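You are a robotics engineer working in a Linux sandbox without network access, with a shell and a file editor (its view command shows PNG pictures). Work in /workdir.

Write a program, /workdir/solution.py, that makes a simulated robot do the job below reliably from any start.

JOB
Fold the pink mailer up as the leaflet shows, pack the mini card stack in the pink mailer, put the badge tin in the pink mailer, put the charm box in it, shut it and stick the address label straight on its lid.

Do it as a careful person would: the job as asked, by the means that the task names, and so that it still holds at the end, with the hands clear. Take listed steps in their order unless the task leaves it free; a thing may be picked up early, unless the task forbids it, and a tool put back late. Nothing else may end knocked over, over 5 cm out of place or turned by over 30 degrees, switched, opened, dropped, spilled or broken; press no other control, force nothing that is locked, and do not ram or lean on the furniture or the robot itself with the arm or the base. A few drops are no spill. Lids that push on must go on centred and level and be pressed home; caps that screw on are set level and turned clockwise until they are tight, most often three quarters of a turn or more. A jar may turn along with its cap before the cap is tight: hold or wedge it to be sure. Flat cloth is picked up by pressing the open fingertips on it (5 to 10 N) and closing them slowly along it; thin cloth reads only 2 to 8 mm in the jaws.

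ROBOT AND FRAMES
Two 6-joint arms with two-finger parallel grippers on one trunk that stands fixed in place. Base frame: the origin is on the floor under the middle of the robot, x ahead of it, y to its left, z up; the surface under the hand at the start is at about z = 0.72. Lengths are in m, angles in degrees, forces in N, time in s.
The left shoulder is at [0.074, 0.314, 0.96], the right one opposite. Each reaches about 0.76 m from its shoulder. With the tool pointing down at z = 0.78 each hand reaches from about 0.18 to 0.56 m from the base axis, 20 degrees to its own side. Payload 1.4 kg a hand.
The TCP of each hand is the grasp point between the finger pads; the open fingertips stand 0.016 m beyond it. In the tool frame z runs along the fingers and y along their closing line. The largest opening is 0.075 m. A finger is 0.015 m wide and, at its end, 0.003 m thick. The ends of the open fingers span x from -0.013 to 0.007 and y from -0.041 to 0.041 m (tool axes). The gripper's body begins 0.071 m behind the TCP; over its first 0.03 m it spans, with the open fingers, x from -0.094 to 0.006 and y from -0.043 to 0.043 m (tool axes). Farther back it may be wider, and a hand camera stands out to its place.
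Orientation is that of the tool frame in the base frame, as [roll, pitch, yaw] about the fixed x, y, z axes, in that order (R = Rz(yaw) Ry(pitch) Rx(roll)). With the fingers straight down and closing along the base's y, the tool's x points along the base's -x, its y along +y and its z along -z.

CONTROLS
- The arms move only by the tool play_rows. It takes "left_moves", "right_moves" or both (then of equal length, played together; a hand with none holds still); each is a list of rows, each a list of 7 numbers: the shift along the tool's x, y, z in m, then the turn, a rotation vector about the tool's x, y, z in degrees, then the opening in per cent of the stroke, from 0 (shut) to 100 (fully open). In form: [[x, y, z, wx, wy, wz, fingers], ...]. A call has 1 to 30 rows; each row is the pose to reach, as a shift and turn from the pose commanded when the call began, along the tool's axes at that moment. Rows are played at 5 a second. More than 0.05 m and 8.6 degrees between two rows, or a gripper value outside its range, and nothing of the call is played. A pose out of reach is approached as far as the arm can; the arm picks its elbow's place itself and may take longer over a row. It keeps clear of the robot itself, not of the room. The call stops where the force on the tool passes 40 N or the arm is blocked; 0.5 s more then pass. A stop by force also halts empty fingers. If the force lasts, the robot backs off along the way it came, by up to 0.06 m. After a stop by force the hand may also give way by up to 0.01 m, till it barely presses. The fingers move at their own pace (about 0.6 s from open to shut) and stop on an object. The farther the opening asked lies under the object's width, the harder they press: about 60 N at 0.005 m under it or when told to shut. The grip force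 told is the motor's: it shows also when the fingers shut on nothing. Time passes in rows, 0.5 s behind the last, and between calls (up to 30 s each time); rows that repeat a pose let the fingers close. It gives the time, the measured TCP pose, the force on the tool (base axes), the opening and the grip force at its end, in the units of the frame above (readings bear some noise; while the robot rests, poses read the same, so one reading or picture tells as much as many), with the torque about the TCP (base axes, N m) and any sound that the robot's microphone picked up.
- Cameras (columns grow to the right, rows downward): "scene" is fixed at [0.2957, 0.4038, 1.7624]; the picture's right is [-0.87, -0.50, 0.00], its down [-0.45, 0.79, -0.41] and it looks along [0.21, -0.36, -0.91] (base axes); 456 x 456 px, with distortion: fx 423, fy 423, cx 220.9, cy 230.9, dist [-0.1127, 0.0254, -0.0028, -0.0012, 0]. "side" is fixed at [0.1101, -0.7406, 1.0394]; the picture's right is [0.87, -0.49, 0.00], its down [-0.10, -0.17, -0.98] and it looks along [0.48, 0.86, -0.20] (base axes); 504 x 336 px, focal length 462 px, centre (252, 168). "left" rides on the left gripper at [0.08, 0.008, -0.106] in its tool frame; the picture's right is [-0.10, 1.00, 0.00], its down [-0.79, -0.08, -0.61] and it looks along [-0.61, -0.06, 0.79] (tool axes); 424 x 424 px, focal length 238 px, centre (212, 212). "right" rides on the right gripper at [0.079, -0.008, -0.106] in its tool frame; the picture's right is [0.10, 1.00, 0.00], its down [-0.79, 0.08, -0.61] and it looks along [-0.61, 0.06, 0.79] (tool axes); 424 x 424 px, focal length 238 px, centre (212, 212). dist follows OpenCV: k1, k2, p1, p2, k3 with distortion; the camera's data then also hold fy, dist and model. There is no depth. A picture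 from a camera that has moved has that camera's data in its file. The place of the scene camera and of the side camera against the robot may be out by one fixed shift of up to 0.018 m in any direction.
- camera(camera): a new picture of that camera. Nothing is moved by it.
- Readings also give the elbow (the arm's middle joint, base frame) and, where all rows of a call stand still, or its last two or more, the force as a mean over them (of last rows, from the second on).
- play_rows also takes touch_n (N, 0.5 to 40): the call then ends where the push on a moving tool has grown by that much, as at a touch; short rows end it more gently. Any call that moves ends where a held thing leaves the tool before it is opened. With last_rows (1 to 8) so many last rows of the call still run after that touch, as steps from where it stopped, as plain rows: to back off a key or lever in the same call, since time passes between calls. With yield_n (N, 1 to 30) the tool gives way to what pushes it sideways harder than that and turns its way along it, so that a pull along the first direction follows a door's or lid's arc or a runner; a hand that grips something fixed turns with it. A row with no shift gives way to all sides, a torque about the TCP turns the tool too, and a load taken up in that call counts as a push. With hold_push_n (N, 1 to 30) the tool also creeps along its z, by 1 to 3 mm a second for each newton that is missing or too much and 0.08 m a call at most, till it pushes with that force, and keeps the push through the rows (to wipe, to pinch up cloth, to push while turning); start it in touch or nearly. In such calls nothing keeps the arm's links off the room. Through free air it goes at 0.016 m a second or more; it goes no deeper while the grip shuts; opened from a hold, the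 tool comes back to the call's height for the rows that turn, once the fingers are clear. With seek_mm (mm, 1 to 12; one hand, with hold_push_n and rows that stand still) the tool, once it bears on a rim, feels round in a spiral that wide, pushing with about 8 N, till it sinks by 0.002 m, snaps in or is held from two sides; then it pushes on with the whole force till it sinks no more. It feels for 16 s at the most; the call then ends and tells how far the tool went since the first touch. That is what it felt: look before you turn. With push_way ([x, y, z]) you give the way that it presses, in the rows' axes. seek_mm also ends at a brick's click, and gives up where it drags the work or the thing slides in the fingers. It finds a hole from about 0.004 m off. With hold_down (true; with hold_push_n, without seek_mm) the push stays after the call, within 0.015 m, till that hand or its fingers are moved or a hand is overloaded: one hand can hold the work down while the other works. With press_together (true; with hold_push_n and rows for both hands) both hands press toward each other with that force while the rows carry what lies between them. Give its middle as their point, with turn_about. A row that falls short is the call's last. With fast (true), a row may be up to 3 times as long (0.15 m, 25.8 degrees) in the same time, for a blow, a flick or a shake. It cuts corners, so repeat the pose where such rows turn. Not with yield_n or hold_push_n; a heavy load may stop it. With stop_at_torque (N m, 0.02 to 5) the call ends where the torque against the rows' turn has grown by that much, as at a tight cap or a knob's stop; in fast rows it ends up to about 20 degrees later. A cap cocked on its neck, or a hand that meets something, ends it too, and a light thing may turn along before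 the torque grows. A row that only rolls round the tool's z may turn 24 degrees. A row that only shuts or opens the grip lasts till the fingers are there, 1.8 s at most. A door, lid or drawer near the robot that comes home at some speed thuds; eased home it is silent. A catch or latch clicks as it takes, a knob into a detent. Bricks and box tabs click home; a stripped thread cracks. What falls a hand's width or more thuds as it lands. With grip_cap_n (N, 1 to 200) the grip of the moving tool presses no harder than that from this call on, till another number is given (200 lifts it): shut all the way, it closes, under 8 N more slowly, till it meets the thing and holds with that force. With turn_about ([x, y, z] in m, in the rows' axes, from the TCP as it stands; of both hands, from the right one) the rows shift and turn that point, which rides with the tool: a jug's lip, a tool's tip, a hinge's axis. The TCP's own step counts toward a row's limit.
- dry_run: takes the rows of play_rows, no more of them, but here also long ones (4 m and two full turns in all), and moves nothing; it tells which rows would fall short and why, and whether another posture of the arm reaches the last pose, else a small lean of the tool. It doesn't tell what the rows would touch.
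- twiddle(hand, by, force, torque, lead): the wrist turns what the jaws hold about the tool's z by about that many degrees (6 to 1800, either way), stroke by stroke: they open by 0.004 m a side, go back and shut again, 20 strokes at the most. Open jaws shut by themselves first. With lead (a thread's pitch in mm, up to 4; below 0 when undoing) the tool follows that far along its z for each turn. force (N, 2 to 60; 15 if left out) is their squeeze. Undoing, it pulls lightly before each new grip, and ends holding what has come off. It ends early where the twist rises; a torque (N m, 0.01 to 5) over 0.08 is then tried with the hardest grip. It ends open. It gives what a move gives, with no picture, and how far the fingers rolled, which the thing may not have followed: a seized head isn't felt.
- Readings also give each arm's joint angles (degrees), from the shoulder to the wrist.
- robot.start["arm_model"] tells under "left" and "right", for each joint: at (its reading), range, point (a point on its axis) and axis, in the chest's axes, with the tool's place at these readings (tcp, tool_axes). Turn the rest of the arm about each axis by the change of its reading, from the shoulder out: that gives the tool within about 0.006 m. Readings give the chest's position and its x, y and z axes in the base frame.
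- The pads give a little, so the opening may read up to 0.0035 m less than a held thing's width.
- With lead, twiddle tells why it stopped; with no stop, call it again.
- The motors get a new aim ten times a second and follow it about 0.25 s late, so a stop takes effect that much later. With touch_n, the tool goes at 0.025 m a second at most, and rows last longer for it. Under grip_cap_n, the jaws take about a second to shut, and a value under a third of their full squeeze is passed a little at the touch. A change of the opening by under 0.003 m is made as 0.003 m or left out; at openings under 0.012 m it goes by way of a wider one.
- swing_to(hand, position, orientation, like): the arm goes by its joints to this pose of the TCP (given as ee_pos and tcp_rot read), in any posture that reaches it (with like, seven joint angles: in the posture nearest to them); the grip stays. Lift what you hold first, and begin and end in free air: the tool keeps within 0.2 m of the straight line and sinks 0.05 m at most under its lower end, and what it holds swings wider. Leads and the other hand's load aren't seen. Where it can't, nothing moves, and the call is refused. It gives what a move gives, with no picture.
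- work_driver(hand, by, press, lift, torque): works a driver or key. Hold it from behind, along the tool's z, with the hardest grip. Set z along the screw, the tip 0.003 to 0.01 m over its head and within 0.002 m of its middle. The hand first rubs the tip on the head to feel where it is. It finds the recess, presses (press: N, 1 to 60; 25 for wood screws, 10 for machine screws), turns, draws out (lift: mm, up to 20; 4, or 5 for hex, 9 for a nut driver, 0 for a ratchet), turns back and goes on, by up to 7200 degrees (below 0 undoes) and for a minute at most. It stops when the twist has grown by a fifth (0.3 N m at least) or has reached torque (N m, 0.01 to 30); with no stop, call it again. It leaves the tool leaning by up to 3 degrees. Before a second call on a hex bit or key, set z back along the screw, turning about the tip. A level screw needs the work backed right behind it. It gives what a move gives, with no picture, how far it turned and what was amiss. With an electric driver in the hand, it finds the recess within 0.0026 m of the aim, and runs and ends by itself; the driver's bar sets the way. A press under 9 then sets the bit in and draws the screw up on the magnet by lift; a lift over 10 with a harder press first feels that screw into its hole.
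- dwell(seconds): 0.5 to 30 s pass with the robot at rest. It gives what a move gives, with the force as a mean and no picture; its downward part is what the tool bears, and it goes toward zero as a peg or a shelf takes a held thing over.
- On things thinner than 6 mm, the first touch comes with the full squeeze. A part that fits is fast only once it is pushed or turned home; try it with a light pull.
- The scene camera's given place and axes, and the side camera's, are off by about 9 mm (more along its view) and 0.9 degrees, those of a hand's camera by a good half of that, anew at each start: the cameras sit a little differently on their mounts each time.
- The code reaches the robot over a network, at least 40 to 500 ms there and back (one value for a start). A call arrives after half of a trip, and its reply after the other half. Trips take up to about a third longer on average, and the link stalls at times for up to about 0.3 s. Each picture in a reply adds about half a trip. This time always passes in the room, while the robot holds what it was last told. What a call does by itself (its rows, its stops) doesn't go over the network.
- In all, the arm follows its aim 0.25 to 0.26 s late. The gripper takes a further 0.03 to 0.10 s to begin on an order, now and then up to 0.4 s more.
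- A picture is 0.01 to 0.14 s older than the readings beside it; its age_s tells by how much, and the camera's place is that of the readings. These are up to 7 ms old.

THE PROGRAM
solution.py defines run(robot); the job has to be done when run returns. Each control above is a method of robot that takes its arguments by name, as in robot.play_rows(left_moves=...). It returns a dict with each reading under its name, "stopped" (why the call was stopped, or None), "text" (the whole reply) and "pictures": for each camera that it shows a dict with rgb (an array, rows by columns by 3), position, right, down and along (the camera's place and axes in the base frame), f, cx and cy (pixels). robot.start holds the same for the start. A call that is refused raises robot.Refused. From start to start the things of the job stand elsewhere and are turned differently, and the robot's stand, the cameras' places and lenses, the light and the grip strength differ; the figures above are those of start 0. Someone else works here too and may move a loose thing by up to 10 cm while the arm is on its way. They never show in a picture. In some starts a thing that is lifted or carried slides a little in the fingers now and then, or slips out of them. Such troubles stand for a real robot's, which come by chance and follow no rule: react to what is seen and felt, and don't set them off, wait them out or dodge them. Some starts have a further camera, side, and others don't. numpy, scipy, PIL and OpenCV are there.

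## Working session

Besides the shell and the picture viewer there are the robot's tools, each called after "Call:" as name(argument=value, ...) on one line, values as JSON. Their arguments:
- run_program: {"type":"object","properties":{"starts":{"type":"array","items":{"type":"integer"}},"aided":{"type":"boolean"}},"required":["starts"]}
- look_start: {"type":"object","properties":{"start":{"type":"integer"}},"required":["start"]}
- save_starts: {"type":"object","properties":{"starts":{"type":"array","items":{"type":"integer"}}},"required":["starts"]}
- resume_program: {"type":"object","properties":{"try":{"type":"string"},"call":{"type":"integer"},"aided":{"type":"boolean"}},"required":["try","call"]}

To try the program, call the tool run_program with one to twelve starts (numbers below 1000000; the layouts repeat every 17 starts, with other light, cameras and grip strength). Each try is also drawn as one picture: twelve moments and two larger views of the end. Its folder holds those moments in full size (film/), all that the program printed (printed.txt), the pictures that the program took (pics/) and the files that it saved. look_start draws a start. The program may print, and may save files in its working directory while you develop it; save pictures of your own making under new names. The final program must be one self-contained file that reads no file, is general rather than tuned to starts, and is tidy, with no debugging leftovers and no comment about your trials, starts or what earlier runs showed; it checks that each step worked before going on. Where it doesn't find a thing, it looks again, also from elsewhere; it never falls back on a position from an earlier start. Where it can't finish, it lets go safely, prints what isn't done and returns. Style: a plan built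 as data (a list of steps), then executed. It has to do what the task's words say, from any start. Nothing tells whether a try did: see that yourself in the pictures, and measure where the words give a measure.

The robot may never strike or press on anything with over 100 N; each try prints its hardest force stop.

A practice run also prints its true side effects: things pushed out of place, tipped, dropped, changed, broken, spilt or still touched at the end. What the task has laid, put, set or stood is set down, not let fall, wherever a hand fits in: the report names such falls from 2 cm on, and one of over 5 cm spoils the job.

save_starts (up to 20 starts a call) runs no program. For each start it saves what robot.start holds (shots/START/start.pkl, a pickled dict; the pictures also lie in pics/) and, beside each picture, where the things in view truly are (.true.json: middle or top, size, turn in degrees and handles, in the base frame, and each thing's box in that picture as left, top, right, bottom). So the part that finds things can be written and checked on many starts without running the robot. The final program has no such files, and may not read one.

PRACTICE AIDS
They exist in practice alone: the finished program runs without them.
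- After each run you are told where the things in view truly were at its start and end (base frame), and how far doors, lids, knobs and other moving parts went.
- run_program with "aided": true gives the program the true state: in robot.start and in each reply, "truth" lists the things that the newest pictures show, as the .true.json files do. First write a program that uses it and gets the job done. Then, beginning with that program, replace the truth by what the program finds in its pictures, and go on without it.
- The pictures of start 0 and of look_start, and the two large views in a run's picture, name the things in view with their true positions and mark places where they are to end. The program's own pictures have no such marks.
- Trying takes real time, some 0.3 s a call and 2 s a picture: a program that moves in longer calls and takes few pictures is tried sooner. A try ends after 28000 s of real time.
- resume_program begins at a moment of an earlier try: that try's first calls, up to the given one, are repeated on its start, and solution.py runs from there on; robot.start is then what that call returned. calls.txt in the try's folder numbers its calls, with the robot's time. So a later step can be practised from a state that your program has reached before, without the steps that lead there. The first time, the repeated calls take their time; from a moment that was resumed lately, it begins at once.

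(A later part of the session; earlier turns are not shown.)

```bash
cd /workdir; wc -l runs/047_start13/calls.txt; tail -3 runs/047_start13/calls.txt | cut -c1-200; ls runs/047_start13/pics | wc -l; awk '{print $3}' runs/047_start13/calls.txt | sort | uniq -c | sort -rn | head; cat src/x_dev.py
```

```text
813 runs/047_start13/calls.txt
811 1625.7 s camera
812 1626.6 s camera
813 1628.2 s dwell
488
    813 s
# ---- development only
import os, pickle, sys, time
np.set_printoptions(precision=1, suppress=True, linewidth=200)
OUT=open('out.txt','w')
def say(*a): print(*a,file=OUT); OUT.flush()
START=int(os.getcwd().split('start')[-1]) if 'start' in os.getcwd() else 0
CAL={6:{LEFT:[.2,.3,.3,2.9,-.1,1.8,17.6,2.9,-5,-.3,-.9,-.1],RIGHT:[-.9,.2,0,.9,-2,-2.8,3.9,2.9,-3.4,.1,-.8,-.2]}}
short=lambda n:''.join(w[0] for w in n.split())
LONG={short(n):n for n in PANELS}
def ang(**a): return {LONG[k]:v for k,v in a.items()}
KEEP=None
class Dev(Cell):
    told=0; n=0; t=0; G=np.eye(4); step=None
    def __init__(s,robot):
        s.mock=type(robot).__name__=='Sim'; s.truth={}
        if s.mock: globals().update(JOINT_SAG=np.zeros(6),JOINT_PLAY=np.zeros(6))
        if robot.start['time_s']>1 and not s.mock:
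            import glob
            for f in sorted(glob.glob(f'/workdir/runs/*_start{START}/ck_*.pkl'),reverse=True):
                d=pickle.load(open(f,'rb'))
                if abs(d['t']-robot.start['time_s'])<.01: break
            else: raise SystemExit('no checkpoint')
            blank=pickle.load(open(f'/workdir/shots/{START%17}/start.pkl','rb')); Cell.__init__(s,type('R',(),{'start':blank})); s.robot=robot
            arms=d.pop('arms'); m=d.pop('mailer'); s.blocks={k:Block(*v) for k,v in d.pop('blocks').items()}; s.__dict__.update(d); s.mailer=Mailer(*m); say('resumed',f,s.step)
            for k in SIDE: s.arms[k].__dict__.update(arms[k])
        else: Cell.__init__(s,robot)
        s.note(robot.start)
    def checkpoint(s,step):
        s.step=step
        if s.mock: return
        s.wait(.5); d={k:v for k,v in s.__dict__.items() if k not in('robot',)}
        d.update(arms={k:a.__dict__ for k,a in s.arms.items()},mailer=(s.mailer.pose,s.mailer.angles),blocks={k:(b.pose,b.size) for k,b in s.blocks.items()})
        pickle.dump(d,open(f'ck_{s.n:04d}.pkl','wb')); say(f'CHECKPOINT #{s.n} t{s.t:.0f} {step}')
    def looked(s,p,m,a,doubts):
        t=s.true_mailer(); d=six_of(inv(t.pose)@m.pose)
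        say(f'   look #{s.n} {len(a)} {a.mean() if len(a) else 0:.2f} d{d} moved{six_of(inv(s.mailer.pose)@m.pose)[[0,1,5]]} ±{doubts["pose"]:.1f} '+' '.join(f"{short(n)}={m.angles[n]:.0f}±{v:.0f}({t.angles[n]:.0f})" for n,v in doubts.items() if n!='pose' and(v>1.5 or abs(m.angles[n]-t.angles[n])>2 or abs(m.angles[n]-s.mailer.angles[n])>2)))
        im=p.rgb.copy(); im[p.hidden>0]=im[p.hidden>0]*.8+(0,0,30); im=cv2.resize(im.astype('uint8'),None,fx=1.5,fy=1.5,interpolation=cv2.INTER_CUBIC)[...,::-1].copy()
        e=visible_edges(p,m); o,c=edge_offsets(p,e,3)
        for q,oo,cc in zip(e.pixels,o,c): cv2.circle(im,tuple(int(v) for v in ((q+.5)*1.5-.5)*8),9,(0,160,0) if cc>.4 and abs(oo)<1.5 else (0,255,255) if cc>.4 else (0,0,255),-1,cv2.LINE_AA,3)
        cv2.imwrite(f'look_{s.n:04d}.jpg',im); pickle.dump(dict(rgb=p.rgb.astype('uint8'),hidden=np.packbits(p.hidden>0),pose=p.pose,focal=p.focal,centre=p.centre,distortion=p.distortion,guess=(s.mailer.pose,s.mailer.angles),found=(m.pose,m.angles),true=(t.pose,t.angles)),open(f'look_{s.n:04d}.pkl','wb'))
    def note(s,r):
        s.fresh=set()
        for t in r.get('truth') or []: n=t['name'].replace('pink mailer ',''); s.truth[n]=t; s.fresh.add(n)
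        s.t=r.get('time_s',s.t)
    def call(s,c,**k):
        r=Cell.call(s,c,**k); s.n+=1; s.note(r)
        if TEXT: say('TEXT',s.n,[k for k in r if not k.startswith(('left_','right_'))],[l for l in r['text'].split('\n') if not l.startswith(('left_','right_','chest','time_s'))])
        if r.get('sound'): say('   SOUND #%d'%s.n,r['sound'])
        if r.get('stopped') or any('out of reach' in k for k in r): say('   STOP #%d'%s.n,r.get('stopped'),[r[k] for k in r if 'out of reach' in k])
        return r
    def true_mailer(s):
        m=s.truth['pink mailer']; return Mailer(s.G@flat_pose(1000*m['centre'][0],1000*m['centre'][1],m['yaw']+90),{n:t['now'] for n,t in s.truth.items() if n in PANELS})
    def cheat(s,*cams):
        for c in cams: s.call('camera',camera=c)
        s.mailer=s.true_mailer()
    def show(s,tag,side=None,cam=None,pt=FINGERTIP):
        if cam: s.call('camera',camera=cam)
        m=s.truth['pink mailer']; o=f'#{s.n} t{s.t:.0f} {tag}'
        if side:
            a=s.arms[side]; B=inv(s.mailer.pose); o+=f' tip{apply(B@a.pose,pt)} err{apply(B@a.pose,pt)-apply(B@a.target,pt)} F{B[:3,:3]@a.load} w{a.width:.1f} lag {np.linalg.norm(six_of(inv(a.reading)@a.command).reshape(2,3),axis=1).round()}'
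        say(o,'|',np.array(m['centre'])*1000,round(m['yaw']+90,1),m['tilt'],' '.join(f"{short(n)}{'' if n in s.fresh else '~'}={t['now']:.{0 if abs(t['now'])>9 else 1}f}" for n,t in s.truth.items() if 'now' in t and abs(t['now'])>.45))
    def thread(s,side,stages,alike=0): return s.planned(Cell.thread,side,stages,alike)
    def route(s,side,goal,opening):
        t=time.time(); r=Cell.route(s,side,goal,opening)
        if VERBOSE and time.time()-t>1.5: say(f'   route {SIDE[side]} {time.time()-t:.1f}s',len(r))
        return r
    def planned(s,f,side,stages,*a):
        t=time.time()
        try: r=f(s,side,stages,*a)
        except Trouble:
            say('   NO WAY',SIDE[side],np.r_[s.mailer.pose[:2,3],heading_of(s.mailer.pose)].round())
            for j,st in enumerate(stages if VERBOSE>1 and not s.told else []):
                s.told=1
                q,room=s.arms[side].solve(st.poses); k=(room>1)&np.isfinite(st.cost)
                if not k.any(): say('    ',j,'unreachable',room.max().round(1)); continue
                M=s.margins(side,q[k],pick(st,k)); w=np.min(list(M.values()),0); i=w.argmax(); say('    ',j,'reach',k.sum(),'free',(w>-12).sum(),{n:round(v[i]) for n,v in M.items() if v[i]<0})
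            raise
        if VERBOSE:
            w={}; rooms=[]; A=[]
            for j,st in enumerate(picks(stages,r)):
                q,room=s.arms[side].solve(st.poses); rooms.append(room)
                for n,v in s.margins(side,q,st).items():
                    if v<w.get(n,(-1,))[0]: w[n]=(round(float(v)),j)
                R=(inv(flat_pose(0,0,heading_of(s.mailer.pose)))@st.poses)[:3,:3] if s.mailer else st.poses; tw,ln=atan(R[1,2],R[0,2]),np.degrees(np.arccos(np.clip(-R[2,2],-1,1))); U=inv(attitude(0,tw,ln))[:3,:3]@R
                a=f'{wrap(-atan(U[1,0],U[0,0])):.0f}/{tw:.0f}/{ln:.0f}'
                if VERBOSE>2: say('     ',j,q.round(0),room.round(0),a)
                if not A or A[-1]!=a: A.append(a)
            say(f'   {f.__name__} {SIDE[side]} {time.time()-t:.1f}s room {min(rooms):.0f} effort {s.effort:.0f}',w,' '.join(A if VERBOSE>1 else A[:1]+A[1:][-1:]))
        return r
    def observe(s,tag='',*a,**k):
        if not s.mock: s.call('camera',camera='scene')
        guess=s.mailer; true=s.true_mailer()
        s.mailer=Mailer(true.pose,{**(guess.angles if guess else {}),**{n:a for n,a in true.angles.items() if n in s.fresh}}); s.show(tag)
    def trace(s,tag,side=None,cam=None,pt=FINGERTIP):
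        if VERBOSE: s.show(tag,side,None if s.mock else cam,pt)
    def begin(s):
        if s.step: return
        s.cheat()
        for k in SIDE: s.park(k)
        if s.mock:
            for n,(P,) in pickle.load(open('/workdir/dev/places.pkl','rb'))[s.robot.layout].items(): note_place(s,n,P)
            if not CALIBRATE: return
        def surv():
            p=photograph(s)
            for n in THINGS:
                miss=survey(s,p,[n]); t=s.truth.get(n); P=s.places.get(n)
                say('   ',n,round(p.rating,2),miss or np.r_[P[:2,3],heading_of(P)],t and not miss and np.r_[(inv(s.G)@P)[:2,3]-1000*np.array(t['centre'][:2]),wrap(heading_of(P)-t['yaw']-90*(n=='address label'),180)])
        if not s.mock: surv()
        calibrate(s); s.G=s.mailer.pose@inv(s.true_mailer().pose)
        if not s.mock: surv()
        say('L',s.arms[LEFT].errors,'\nR',s.arms[RIGHT].errors,'\nG',six_of(inv(s.true_mailer().pose)@s.G@s.true_mailer().pose)); s.checkpoint('calibrated')
real_look=look
def look(c,side=None,choices=(),moved=14.0):
    if c.mock and not CALIBRATE: c.cheat(); return None
    try: d=real_look(c,side,choices,moved)
    except Trouble:
        if not RESCUE: raise
        say('   LOOK FAILED'); d=photograph(c,side)
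    if RESCUE:
        t=c.true_mailer(); e=six_of(inv(t.pose)@c.mailer.pose); bad={n:a for n,a in t.angles.items() if n in c.fresh and abs(a-c.mailer.angles[n])>8}
        if bad: say('   RESCUE',{short(n):(round(c.mailer.angles[n]),a) for n,a in bad.items()}); c.mailer=c.mailer.folded(bad)
        if np.abs(e).max()>7: say('   RESCUE',e); c.mailer=c.mailer.folded({},t.pose)
    return d
real_locate=locate
def locate(p,thing,near,ranges):
    c=CELL
    if not c.mock: return real_locate(p,thing,near,ranges)
    name=[n for n in THINGS if THINGS[n] is thing][0]; t=c.truth[name]; p.rating=1; h=heading_of(near)
    return flat_pose(1000*t['centre'][0],1000*t['centre'][1],h+wrap(t['yaw']+90*(name==LABEL)-h,180)*(ranges[2]>0),near[2,3])
def found(s,p,name,pose):
    t=s.truth.get(name); say(f'   found #{s.n}',name,round(p.rating,2),pose is not None and t and np.r_[(inv(s.G)@pose)[:2,3]-1000*np.array(t['centre'][:2]),wrap(heading_of(inv(s.G)@pose)-t['yaw']-90*(name=='address label'),180)])
def things(s):
    B=inv(s.true_mailer().pose)@s.G
    say('   things',*[f"{short(n)}{apply(B,1000*np.array(t['centre'])).round()} {wrap(t['yaw']+heading_of(B),180):.0f}/{t['tilt']:.0f}" for n,t in s.truth.items() if n in ITEMS+(LABEL,)])
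Dev.found=found; Dev.things=things
def steps(c,*todo):
    names=[' '.join([t[0].__name__]+[str(a) for a in t[1:3] if not isinstance(a,tuple)]) for t in todo]
    for n,t in list(zip(names,todo))[names.index(c.step)+1 if c.step in names else 0:]:
        for attempt in range(TRIES):
            say('>>',n)
            try: t[0](c,*t[1:]); break
            except Trouble as e:
                say('   TROUBLE',e)
                if attempt==TRIES-1 and not GOON: raise
                for k in SIDE: c.arms[k].burden=EMPTY
                for k in SIDE:
                    with suppress(Trouble): c.arms[k].target[2,3]<930 and lift_off(c,k,min(max(c.arms[k].width+8,20),OPEN),80)
                c.observe('recovered')
                for k in SIDE:
                    with suppress(Trouble): c.park(k)
                c.observe('recovered')
        c.show('done'); t[0] in (pack,lay_label,press_label,shut_lid) and c.things(); c.checkpoint(n)
TRIES=2; GOON=1; RESCUE=1; VERBOSE=1; TEXT=0; CALIBRATE=0
def run(robot):
    import traceback
    global CELL
    CELL=c=Dev(robot)
    try: main(c)
    except Exception: say(''.join(traceback.format_exc().splitlines(True)[-7:]))
```

```bash
cd /workdir; cat src/c_cell.py; cat src/b_arm.py
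```

```text
# ---------------------------------------------------------------- moving

Stage = namedtuple("Stage", "poses opening mailer touches cost force other", defaults=((), 0.0, FREE, None))
ALONE = ()
ATTITUDES = np.concatenate([attitude(*grid(range(0, 360, 20), np.arange(count) * 360 / count, [lean]))
                            for lean, count in ((0, 1), (12, 6), (24, 12), (36, 16), (48, 18), (60, 22), (70, 24), (80, 24))])
UP = vec(0, 0, 1)
PARK = {s: shift(270, s * 520, 950) @ attitude(s * 20) for s in SIDE}


def pick(stage, index):
    """A stage reduced to some of its variants."""
    return stage._replace(**{field: np.asarray(getattr(stage, field))[index] for field, depth in (("poses", 2), ("cost", 0), ("force", 1))
                             if np.ndim(getattr(stage, field)) > depth})


def picks(stages, indices):
    return [pick(stage, index) for stage, index in zip(stages, indices)]


def ways_of(stages):
    return [Way(stage.poses, stage.opening, stage.force) for stage in stages]


def placed(attitudes, point, tool_point=FINGERTIP):
    """Tool poses with these attitudes that put a point of the tool at a point of the room."""
    poses = np.array(attitudes)
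    poses[..., :3, 3] = point - poses[..., :3, :3] @ tool_point
    return poses


def apart(points, centres, radii):
    """How far each point lies from the nearest of some balls."""
    squares = (points ** 2).sum(-1)[..., None] + (centres ** 2).sum(-1) - 2 * points @ centres.T
    return (np.sqrt(np.abs(squares)) - radii).min(-1)


class Cell:
    """The robot and what is known of the things round it."""

    def __init__(self, robot):
        self.robot = robot
        self.arms = {side: Arm(side, robot.start) for side in SIDE}
        self.mailer = None
        self.station = None     # the place that suits the present work best
        self.blocks = {}        # what the arms keep clear of
        self.places = {}        # where the other things were last seen
        self.packed = {}        # where the things lie in the mailer, in its frame
        self.casts = {}         # each camera's colour cast
        self.scene_error = np.zeros(6)
        self.sounds = []
        self.effort = 0.0       # what speaks against the move that was planned last
        self.caution = 0.0      # added to the distance that the arms keep from the robot itself

    def call(self, control, **arguments):
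        reply = getattr(self.robot, control)(**arguments)
        if "time_s" in reply:
            for arm in self.arms.values():
                arm.read(reply)
        self.sounds += [reply["sound"]] if reply.get("sound") else []
        return reply

    def wait(self, seconds):
        self.call("dwell", seconds=seconds)

    def anchor(self, side):
        """Make the commanded pose the one where the hand is, after a call that did not run to its end."""
        arm = self.arms[side]
        arm.command, arm.aim, arm.force, arm.drift = arm.reading, arm.joints, FREE, np.zeros(6)
        try:
            self.call("swing_to", hand=arm.name, position=(arm.command[:3, 3] / 1000).tolist(),
                      orientation=Rotation.from_matrix(arm.command[:3, :3]).as_euler("xyz", degrees=True).tolist())
        except self.robot.Refused:
            pass

    def play(self, tracks, **options):
        """Play, for one hand or both, lists of (joint angles, opening, force)."""
        count = max(map(len, tracks.values()))
        limit = vec(49, 8.4) * (3 if options.get("fast") else 1)
        last = {side: self.arms[side].command for side in tracks}
        rows = []
        for i in range(count):
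            steps, grips = {}, {}
            for side, track in tracks.items():
                joints, grips[side], force = track[min(i, len(track) - 1)]
                steps[side] = six_of(inv(last[side]) @ self.arms[side].compensated(joints, force))
            parts = int(max(np.linalg.norm(s.reshape(2, 3), axis=1) @ np.diag(1 / limit) @ e for s in steps.values() for e in np.eye(2))) + 1
            rows += [{side: (last[side] @ pose_of(steps[side] * (k + 1) / parts), grips[side]) for side in tracks} for k in range(parts)]
            last = {side: pose for side, (pose, _) in rows[-1].items()}
        for chunk in (rows[i:i + 30] for i in range(0, len(rows), 30)):
            moves = {}
            for side in tracks:
                arm = self.arms[side]
                moves[arm.name + "_moves"] = [[*(six_of(inv(arm.command) @ row[side][0]) / (1000, 1000, 1000, 1, 1, 1)).tolist(),
                                               float(row[side][1] * 100 / OPEN)] for row in chunk]
            reply = self.call("play_rows", **moves, **options)
            for side, (pose, grip) in chunk[-1].items():
                self.arms[side].command, self.arms[side].grip = pose, grip
            if reply["stopped"] or any("out of reach" in key for key in reply):
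                for side in tracks:
                    self.anchor(side)
                if reply["stopped"]:
                    raise Trouble(f"a move ended early ({reply['stopped']})")
                self.caution = min(self.caution + 10, 30)
                raise OutOfReach("a move fell short")

    def track(self, side, ways, pace, after=()):
        """Rows along straight lines through the ways, `pace` millimetres apart at most, from here or after other rows."""
        arm = self.arms[side]
        joints, grip, force = after[-1] if after else (arm.aim, arm.grip, arm.force)
        pose, rows = arm.true_links(joints)[-1], []
        for way in ways:
            goal = pose if way.pose is None else way.pose
            step = six_of(shift(*-FINGERTIP) @ inv(pose) @ goal @ shift(*FINGERTIP))
            push = way.force - force
            count = int(max(np.linalg.norm(step[:3]) / pace, np.linalg.norm(step[3:]) / min(0.9 * pace, 24), np.linalg.norm(push[:3]) / 5) + 0.999) or 1
            new_grip = grip if way.grip is None else way.grip
            for share in np.arange(1, count + 1) / count:
                joints, room = arm.solve(pose @ about(FINGERTIP, pose_of(step * share)))
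                if room < -3:
                    raise Trouble(f"the {arm.name} hand cannot reach along its way")
                rows.append((joints, new_grip if new_grip < grip else grip + (new_grip - grip) * share, force + push * share))
            pose, grip, force = goal, new_grip, force + push
        return rows

    def move(self, side, *ways, pace=10, rest=0, **options):
        rows = self.track(side, ways, pace)
        self.play({side: rows + rows[-1:] * rest}, **options)

    def margins(self, side, joints, stage, at_least=-np.inf):
        """By how much the arm keeps the distance that it should from each thing, for one posture or several."""
        arm, other = self.arms[side], self.arms[-side]
        centres, radii = arm.balls(arm.true_links(joints), stage.opening)
        aimed = arm.balls(arm.links(arm.strained(joints, stage.force)), stage.opening)[0]
        gaps = {"table": (centres[..., 2] - TABLE, np.clip(0.2 * (BEHIND_TIP - 30), -6, 12)),
                "beam": (np.minimum(BEAM.distance(centres), BEAM.distance(aimed) - self.caution), 18)}
        gaps.update({name: (block.distance(centres), np.clip(BEHIND_TIP / 2, 8, 22))
                     for name, block in self.blocks.items() if name not in stage.touches})
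        if stage.other is not ALONE:
            theirs, opening, force = stage.other or (other.aim, other.grip, other.force)
            gaps["other arm"] = (np.minimum(apart(centres, *other.balls(other.true_links(theirs), opening)),
                                            apart(aimed, *other.balls(other.links(other.strained(theirs, force)), opening))
                                            - self.caution), np.where(BEHIND_TIP < 200, 16, 26))
        if stage.mailer is not None:
            fingers = BEHIND_TIP < 75
            gap = np.empty(centres.shape[:-1])
            gap[..., fingers] = stage.mailer.distance(centres[..., fingers, :], stage.touches)
            gap[..., ~fingers] = stage.mailer.distance(centres[..., ~fingers, :])
            gaps["mailer"] = (gap + 7 * np.minimum(gap - radii, 0), np.clip(0.25 * (BEHIND_TIP - 14), -3, 14))
        return {name: (gap - radii - np.maximum(wanted, at_least)).min(-1) * (2 if name in ("beam", "other arm") else 1)
                for name, (gap, wanted) in gaps.items()}

    def rate(self, side, stage):
        """Joint angles of a stage's poses, and what speaks against each of them (infinite where it is impossible)."""
        joints, room = self.arms[side].solve(stage.poses)
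        cost = np.where(room > 1, stage.cost + np.maximum(9 - room, 0) ** 2 / 10, np.inf)
        possible = np.flatnonzero(np.isfinite(cost))
        for among in (possible[i:i + 150] for i in range(0, len(possible), 150)):
            some = pick(stage, among)
            short = np.maximum(-np.array(list(self.margins(side, joints[among], some).values())), 0)
            cost[among] += np.where(short.max(0) < 12, (short ** 2).sum(0) / 4, np.inf) + (self.arms[side].lag(joints[among], some.force) / 65) ** 4
        return joints, cost

    def rate_alike(self, side, stages):
        """Like `rate` for the last of some stages, but with the worst cost of the same variant in any of them."""
        solved = [self.arms[side].solve(stage.poses) for stage in stages]
        total = np.where(np.min([room for _, room in solved], axis=0) > 1, 0, np.inf)
        for (before, _), (after, _) in zip(solved, solved[1:]):
            total[np.abs(after - before).max(1) > 100] = np.inf
        for stage in stages:
            among = np.flatnonzero(np.isfinite(total))
            if len(among):
                total[among] = np.maximum(total[among], self.rate(side, pick(stage, among))[1])
        return solved[-1][0], total

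    def choose(self, side, stages):
        """Of several variants of a move, each given as one pose in every stage, the one that keeps clearest."""
        return picks(stages, self.thread(side, stages, len(stages) - 1))

    def thread(self, side, stages, alike=0):
        """Which pose to take from each stage, so that the arm keeps clear and moves least on the way through them.

        The first `alike` stages take the same variant as the one that follows them.
        """
        layers, total, before = [], np.zeros(1), None
        for stage in stages[alike:]:
            joints, cost = self.rate_alike(side, stages[:alike + 1]) if before is None else self.rate(side, stage)
            among = np.flatnonzero(np.isfinite(cost))
            if not len(among):
                raise Trouble(f"no clear way for the {SIDE[side]} hand")
            joints = joints[among]
            step = np.zeros((len(among), 1))
            if before is not None:
                step = ((joints ** 2).sum(1)[:, None] + (before ** 2).sum(1) - 2 * joints @ before.T) / 250
            sums = np.where(step < 25, step + step ** 2 / 20, np.inf) + total
            layers.append((among, sums.argmin(1)))
            total, before = sums.min(1) + cost[among], joints
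            if not np.isfinite(total).any():
                raise Trouble(f"no smooth way for the {SIDE[side]} hand")
        index, chosen, self.effort = total.argmin(), [], total.min()
        for among, previous in layers[::-1]:
            chosen.insert(0, among[index])
            index = previous[index]
        return chosen[:1] * alike + chosen

    def follow(self, side, stages, **options):
        self.move(side, *ways_of(stages), **options)

    def route(self, side, goal, opening):
        """Corners of a path, straight in the joints, that keeps clear of everything."""
        arm = self.arms[side]
        start = arm.aim

        def margins(joints):
            return np.min(list(self.margins(side, joints, Stage(None, opening, self.mailer), 14).values()), axis=0)

        def advance(a, b):
            """The share of the way from a to b that is clear; less room will do near the path's two ends."""
            shares = np.linspace(0, 1, int(np.abs(b - a).max() / 2.5) + 2)
            path = a + np.outer(shares, b - a)
            need = np.min([np.full(len(path), 4.0)] + [m - 2 + 0.4 * np.abs(path - end).max(1) for end, m in ends], axis=0)
            blocked = np.flatnonzero(margins(path) < need)
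            return shares[max(blocked[0] - 2, 0)] if len(blocked) else 1.0

        def grow(tree, toward, most):
            branch = min(tree, key=lambda nodes: np.linalg.norm(nodes[-1] - toward))
            step = toward - branch[-1]
            step *= min(1, most / (np.linalg.norm(step) + 1e-6))
            share = advance(branch[-1], branch[-1] + step)
            if share:
                tree.append(branch + [branch[-1] + share * step])
            return share

        ends = list(zip((start, goal), margins(np.array([start, goal]))))
        trees, random = ([[start]], [[goal]]), np.random.default_rng(0)
        anchors = np.array([start, goal, (start + goal) / 2, arm.solve(PARK[side])[0]])
        joined = grow(trees[0], goal, np.inf) == 1
        for i in range(1500):
            if joined:
                break
            sample = anchors[random.integers(4)] + random.normal(size=6) * random.uniform(5, 35) + vec(0, -12, 0, 0, 0, 0)
            if grow(trees[i % 2], np.clip(sample, JOINT_RANGE[0] + (5, 5, 10, 5, 15, 5), JOINT_RANGE[1] - (5, 5, 5, 5, 15, 5)), 40):
                joined = grow(trees[1 - i % 2], trees[i % 2][-1][-1], np.inf) == 1
        if not joined:
            raise Trouble(f"no free path for the {arm.name} hand")
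        nodes = trees[0][-1] + trees[1][-1][-2::-1]
        corners = [nodes.pop(0)]
        while nodes:
            skipped = next((i for i in range(len(nodes) - 1, 0, -1) if advance(corners[-1], nodes[i]) == 1), 0)
            corners.append(nodes[skipped])
            nodes = nodes[skipped + 1:]
        return corners

    def travel(self, side, pose, grip=None, pace=12, tries=3):
        """Go through free air to a pose."""
        arm = self.arms[side]
        grip = arm.grip if grip is None else grip
        corners = self.route(side, arm.solve(pose)[0], max(grip, arm.grip))
        rows = []
        for a, b in zip(corners, corners[1:]):
            count = int(np.linalg.norm((b - a) * (1.5, 1.5, 1.5, 1, 1, 0.8)) / pace) + 2
            shares = np.arange(1, count + 1) / count
            rows += [(a + (b - a) * share, grip, FREE) for share in 0.5 * shares + 0.25 * (1 - cos(180 * shares))]
        try:
            self.play({side: rows}, fast=True)
        except OutOfReach:
            if tries == 1:
                raise
            self.travel(side, pose, grip, pace, tries - 1)

    def park(self, side):
        if np.abs(self.arms[side].target - PARK[side]).max() > 5:
            self.travel(side, PARK[side])
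# ---------------------------------------------------------------- the arms

JOINTS = [0, 1, 3, 4, 5, 6]
JOINT_RANGE = np.array([[-148, -88, 2, -88, 2, -118], [173, 118, 175, 88, 178, 118]], float)
JOINT_STIFFNESS = vec(80, 80, 80, 20, 20, 20) * 1000 * np.pi / 180
JOINT_FRICTION = vec(0.27, 0.68, 0.42, 0.4, 0.5, 0.4)
JOINT_SAG = vec(0, 0.025, 0.076, 0.464, 0.229, 0) / 1000
JOINT_PLAY = vec(0, 0.12, 0.08, 0.15, 0.33, 0)
UPPER_ARM, FOREARM, WRIST, TOOL = vec(0, 0, 264), vec(245, 0, 60), vec(74, 0, 0), vec(44, 0, 166.4)
OPEN = 75.0
MOST_LAG = 85.0     # a little more, and the robot takes the arm for blocked
FINGERTIP = vec(1, 0, 16)
BEAM = Block(shift(55, 0, 825), (215, 800, 68))

FREE = np.zeros(6)
Way = namedtuple("Way", "pose grip force", defaults=(None, FREE))


def wrench(force, offset=(0, 0, 0)):
    """A force that acts this far from the middle of the fingertips, and its moment about that."""
    return np.concatenate(np.broadcast_arrays(force, np.cross(offset, force)), -1)


def gripper_balls(opening, side):
    """Centres and radii of balls that fill the gripper."""
    finger = [(5.5 - 0.14 * h, 16 - h, 1.5 + 0.14 * h) for h in (2, 6, 10.5, 16, 22.5, 30, 39, 50, 63)]
    finger += [(-4.5, 14, 1.6), (-12, 2, 2), (-20, -12, 2.5), (-28, -25, 3), (-52, -37, 3), (-80, -46, 3), (-90, -53, 4),
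               (-14, -25, 5), (-25, -40, 7), (-50, -49, 6)]
    balls = [(x, s * (opening / 2 + r), z, r) for x, z, r in finger for s in (1, -1)]
    balls += [(x, y, -69, 15) for x in (-7, -32, -56, -81) for y in (-30, 0, 30)]
    balls += [(-44, 0, -110, 31), (-44, 0, -140, 31), (10, 8 * side, -122, 8), (35, 8 * side, -118, 8),
              (60, 8 * side, -114, 8), (85, 8 * side, -111, 18)]
    balls = np.array(balls, float)
    return balls[:, :3], balls[:, 3]


ARM_BALLS = {4: vec((0, 0, 0, 33), (0, 0, 34, 33), (4, 0, 68, 32)),
             3: vec((2, -12, 2, 43), (0, 14, 0, 38), (48, 0, 58, 35), (48, 0, 0, 38)),
             2: vec((40, 0, 40, 44), (78, 0, 55, 38), (120, 0, 57, 34), (160, 0, 60, 36), (205, 0, 62, 40)),
             1: vec((0, 0, 260, 52), (0, 0, 205, 38), (0, 0, 160, 38), (0, 0, 115, 38))}
ARM_RADII = np.concatenate([balls[:, 3] for balls in ARM_BALLS.values()])
BEHIND_TIP = np.r_[FINGERTIP[2] - gripper_balls(0, 1)[0][:, 2], np.full(len(ARM_RADII), 200.0), 0]
EMPTY = vec(-44, 0, -120, 1)


class Arm:
    """One arm: its kinematics as read and as calibrated, and what it was last told."""

    def __init__(self, side, start):
        self.side, self.name = side, SIDE[side]
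        self.foot = shift(*1000 * np.add(start["chest position"], start["arm_model"][self.name]["point"][0]))
        self.foot[2, 3] = 1000 * start["chest position"][2]
        self.signs = vec(-side, 1, 1, 1, side, -side)
        self.errors = np.zeros(18)      # joint offsets, the foot's pose, the camera's pose on the tool
        self.burden = EMPTY             # the centre and the radius of a ball round what the hand carries
        self.read(start)
        self.lens = inv(self.reading) @ camera_pose(start["pictures"][self.name])
        self.command, self.aim = self.reading, self.joints
        self.grip, self.force, self.drift = min(OPEN, self.width), FREE, np.zeros(6)

    def read(self, reply):
        self.reading = shift(*1000 * np.array(reply[self.name + "_ee_pos"]))
        self.reading[:3, :3] = Rotation.from_euler("xyz", reply[self.name + "_tcp_rot"], degrees=True).as_matrix()
        self.joints = self.inverse(self.reading)[0]
        self.width = 1000 * reply[self.name + "_grip_width"]
        self.load = np.array(reply[self.name + "_contact_force"])

    def links(self, joints):
        """Frames of the six links and of the tool, as the motors reckon them."""
        a = np.moveaxis((joints - vec(0, 0, 90, 0, 90, 0)) * self.signs, -1, 0)
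        frames = [self.foot @ turn(2, a[0])]
        for offset, axis, angle in zip((vec(20, 0, 0), UPPER_ARM, FOREARM, WRIST, np.zeros(3)), (1, 1, 1, 2, 0), a[1:]):
            frames.append(frames[-1] @ shift(*offset) @ turn(axis, angle))
        return frames + [frames[-1] @ turn(1, 90) @ shift(*TOOL)]

    def inverse(self, pose):
        """Joint angles for tool poses as the motors reckon them, and how far these stay inside the arm's range."""
        wrist = inv(self.foot) @ pose @ shift(*-TOOL) @ turn(1, -90)
        swing = atan(wrist[..., 1, 3], wrist[..., 0, 3])
        m = turn(2, -swing) @ wrist
        pitch = atan(-m[..., 2, 0], m[..., 0, 0])
        pitch = np.where(pitch < -120, pitch + 360, pitch)
        out, up = m[..., 0, 3] - 20 - WRIST[0] * cos(pitch), m[..., 2, 3] + WRIST[0] * sin(pitch)
        upper, fore, span = UPPER_ARM[2], np.linalg.norm(FOREARM), np.hypot(out, up)
        bend = np.degrees(np.arccos(np.clip((span ** 2 - upper ** 2 - fore ** 2) / (2 * upper * fore), -1, 1)))
        shoulder = atan(out, up) - atan(fore * sin(bend), upper + fore * cos(bend))
        elbow = bend - atan(FOREARM[0], FOREARM[2])
        joints = np.stack([swing, shoulder, elbow, pitch - shoulder - elbow,
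                           np.degrees(np.arcsin(np.clip(m[..., 1, 0], -1, 1))), atan(-m[..., 1, 2], m[..., 1, 1])], -1)
        joints = joints * self.signs + vec(0, 0, 90, 0, 90, 0)
        room = np.minimum(joints - JOINT_RANGE[0], JOINT_RANGE[1] - joints)
        room[..., 4] -= 12
        return joints, np.minimum(room.min(-1), np.minimum(bend - 18, (upper + fore - span) / 2))

    def torques(self, frames, point, force, first=6):
        """Joint torques of a force and moment at a point that the joints before `first` carry."""
        arms = np.stack([f[..., :3, 3] for f in frames[:6]], -2)
        axes = np.stack([f[..., :3, axis] for f, axis in zip(frames, (2, 1, 1, 1, 2, 0))], -2)
        moments = np.cross(point[..., None, :] - arms, force[..., None, :3]) + force[..., None, 3:]
        return (axes * moments).sum(-1) * self.signs * (np.arange(6) < first)

    def sag(self, joints, force=FREE):
        """How far the links hang off their motors under their own weight while the tool pushes with this force."""
        f = self.links(joints)
        masses = [(1, UPPER_ARM / 2, 1.3), (2, FOREARM / 2, 0.9), (3, WRIST / 2, 0.45),
                  (6, vec(-44, 0, -170), 0.35), (6, vec(-35, 0, -90), 0.6)]
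        weight = sum(self.torques(f, apply(f[i], at), wrench(vec(0, 0, -9.81 * kg)), min(i + 1, 6)) for i, at, kg in masses)
        weight = weight - self.torques(f, apply(f[6], FINGERTIP), force)
        return JOINT_SAG * weight + JOINT_PLAY * np.tanh(weight / 100)

    def mounting(self):
        return self.foot @ pose_of(self.errors[6:12]) @ inv(self.foot)

    def true_lens(self):
        return shift(*self.errors[12:15]) @ self.lens @ pose_of(np.r_[0, 0, 0, self.errors[15:]])

    def true_links(self, joints, force=FREE):
        return [self.mounting() @ f for f in self.links(joints + self.errors[:6] + self.sag(joints, force))]

    def solve(self, pose):
        """Motor angles that truly bring the tool to these poses, and their room to the limits."""
        joints, room = self.inverse(inv(self.mounting()) @ pose)
        joints = joints - self.errors[:6] - self.sag(joints)
        return joints, np.minimum(room, np.minimum(joints - JOINT_RANGE[0], JOINT_RANGE[1] - joints).min(-1))

    @property
    def pose(self):
        return self.true_links(self.joints, self.force)[-1]

    @property
    def target(self):
        return self.true_links(self.aim)[-1]

    def balls(self, links, opening):
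        centres, radii = gripper_balls(opening, self.side)
        parts = [apply(links[6], centres)] + [apply(links[i], balls[:, :3]) for i, balls in ARM_BALLS.items()]
        return np.concatenate(parts + [apply(links[6], self.burden[None, :3])], -2), np.r_[radii, ARM_RADII, self.burden[3]]

    def strained(self, joints, force):
        """The motors' aim that makes the soft joints stand at these angles and push with this force."""
        if not np.any(force):
            return joints
        frames = self.links(joints)
        bend = self.torques(frames, apply(frames[6], FINGERTIP), force) / JOINT_STIFFNESS
        return joints + bend + self.sag(joints) - self.sag(joints, force)

    def lag(self, joints, force):
        """How far the tool stays behind its command while it pushes with this force."""
        return np.linalg.norm((self.links(self.strained(joints, force))[-1] - self.links(joints)[-1])[..., :3, 3], axis=-1)

    def compensated(self, joints, force):
        """The pose to command for these angles and this force, with a lead for the joints' friction."""
        force = force * MOST_LAG / max(self.lag(joints, force), MOST_LAG)
        self.drift = np.clip(self.drift + (joints - self.aim) / 0.15, -1, 1)
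        self.aim, self.force = joints, force
        aim = self.strained(joints, force) + JOINT_FRICTION * self.drift
        return self.links(np.clip(aim, JOINT_RANGE[0] + 0.5, JOINT_RANGE[1] - 0.5))[-1]
```

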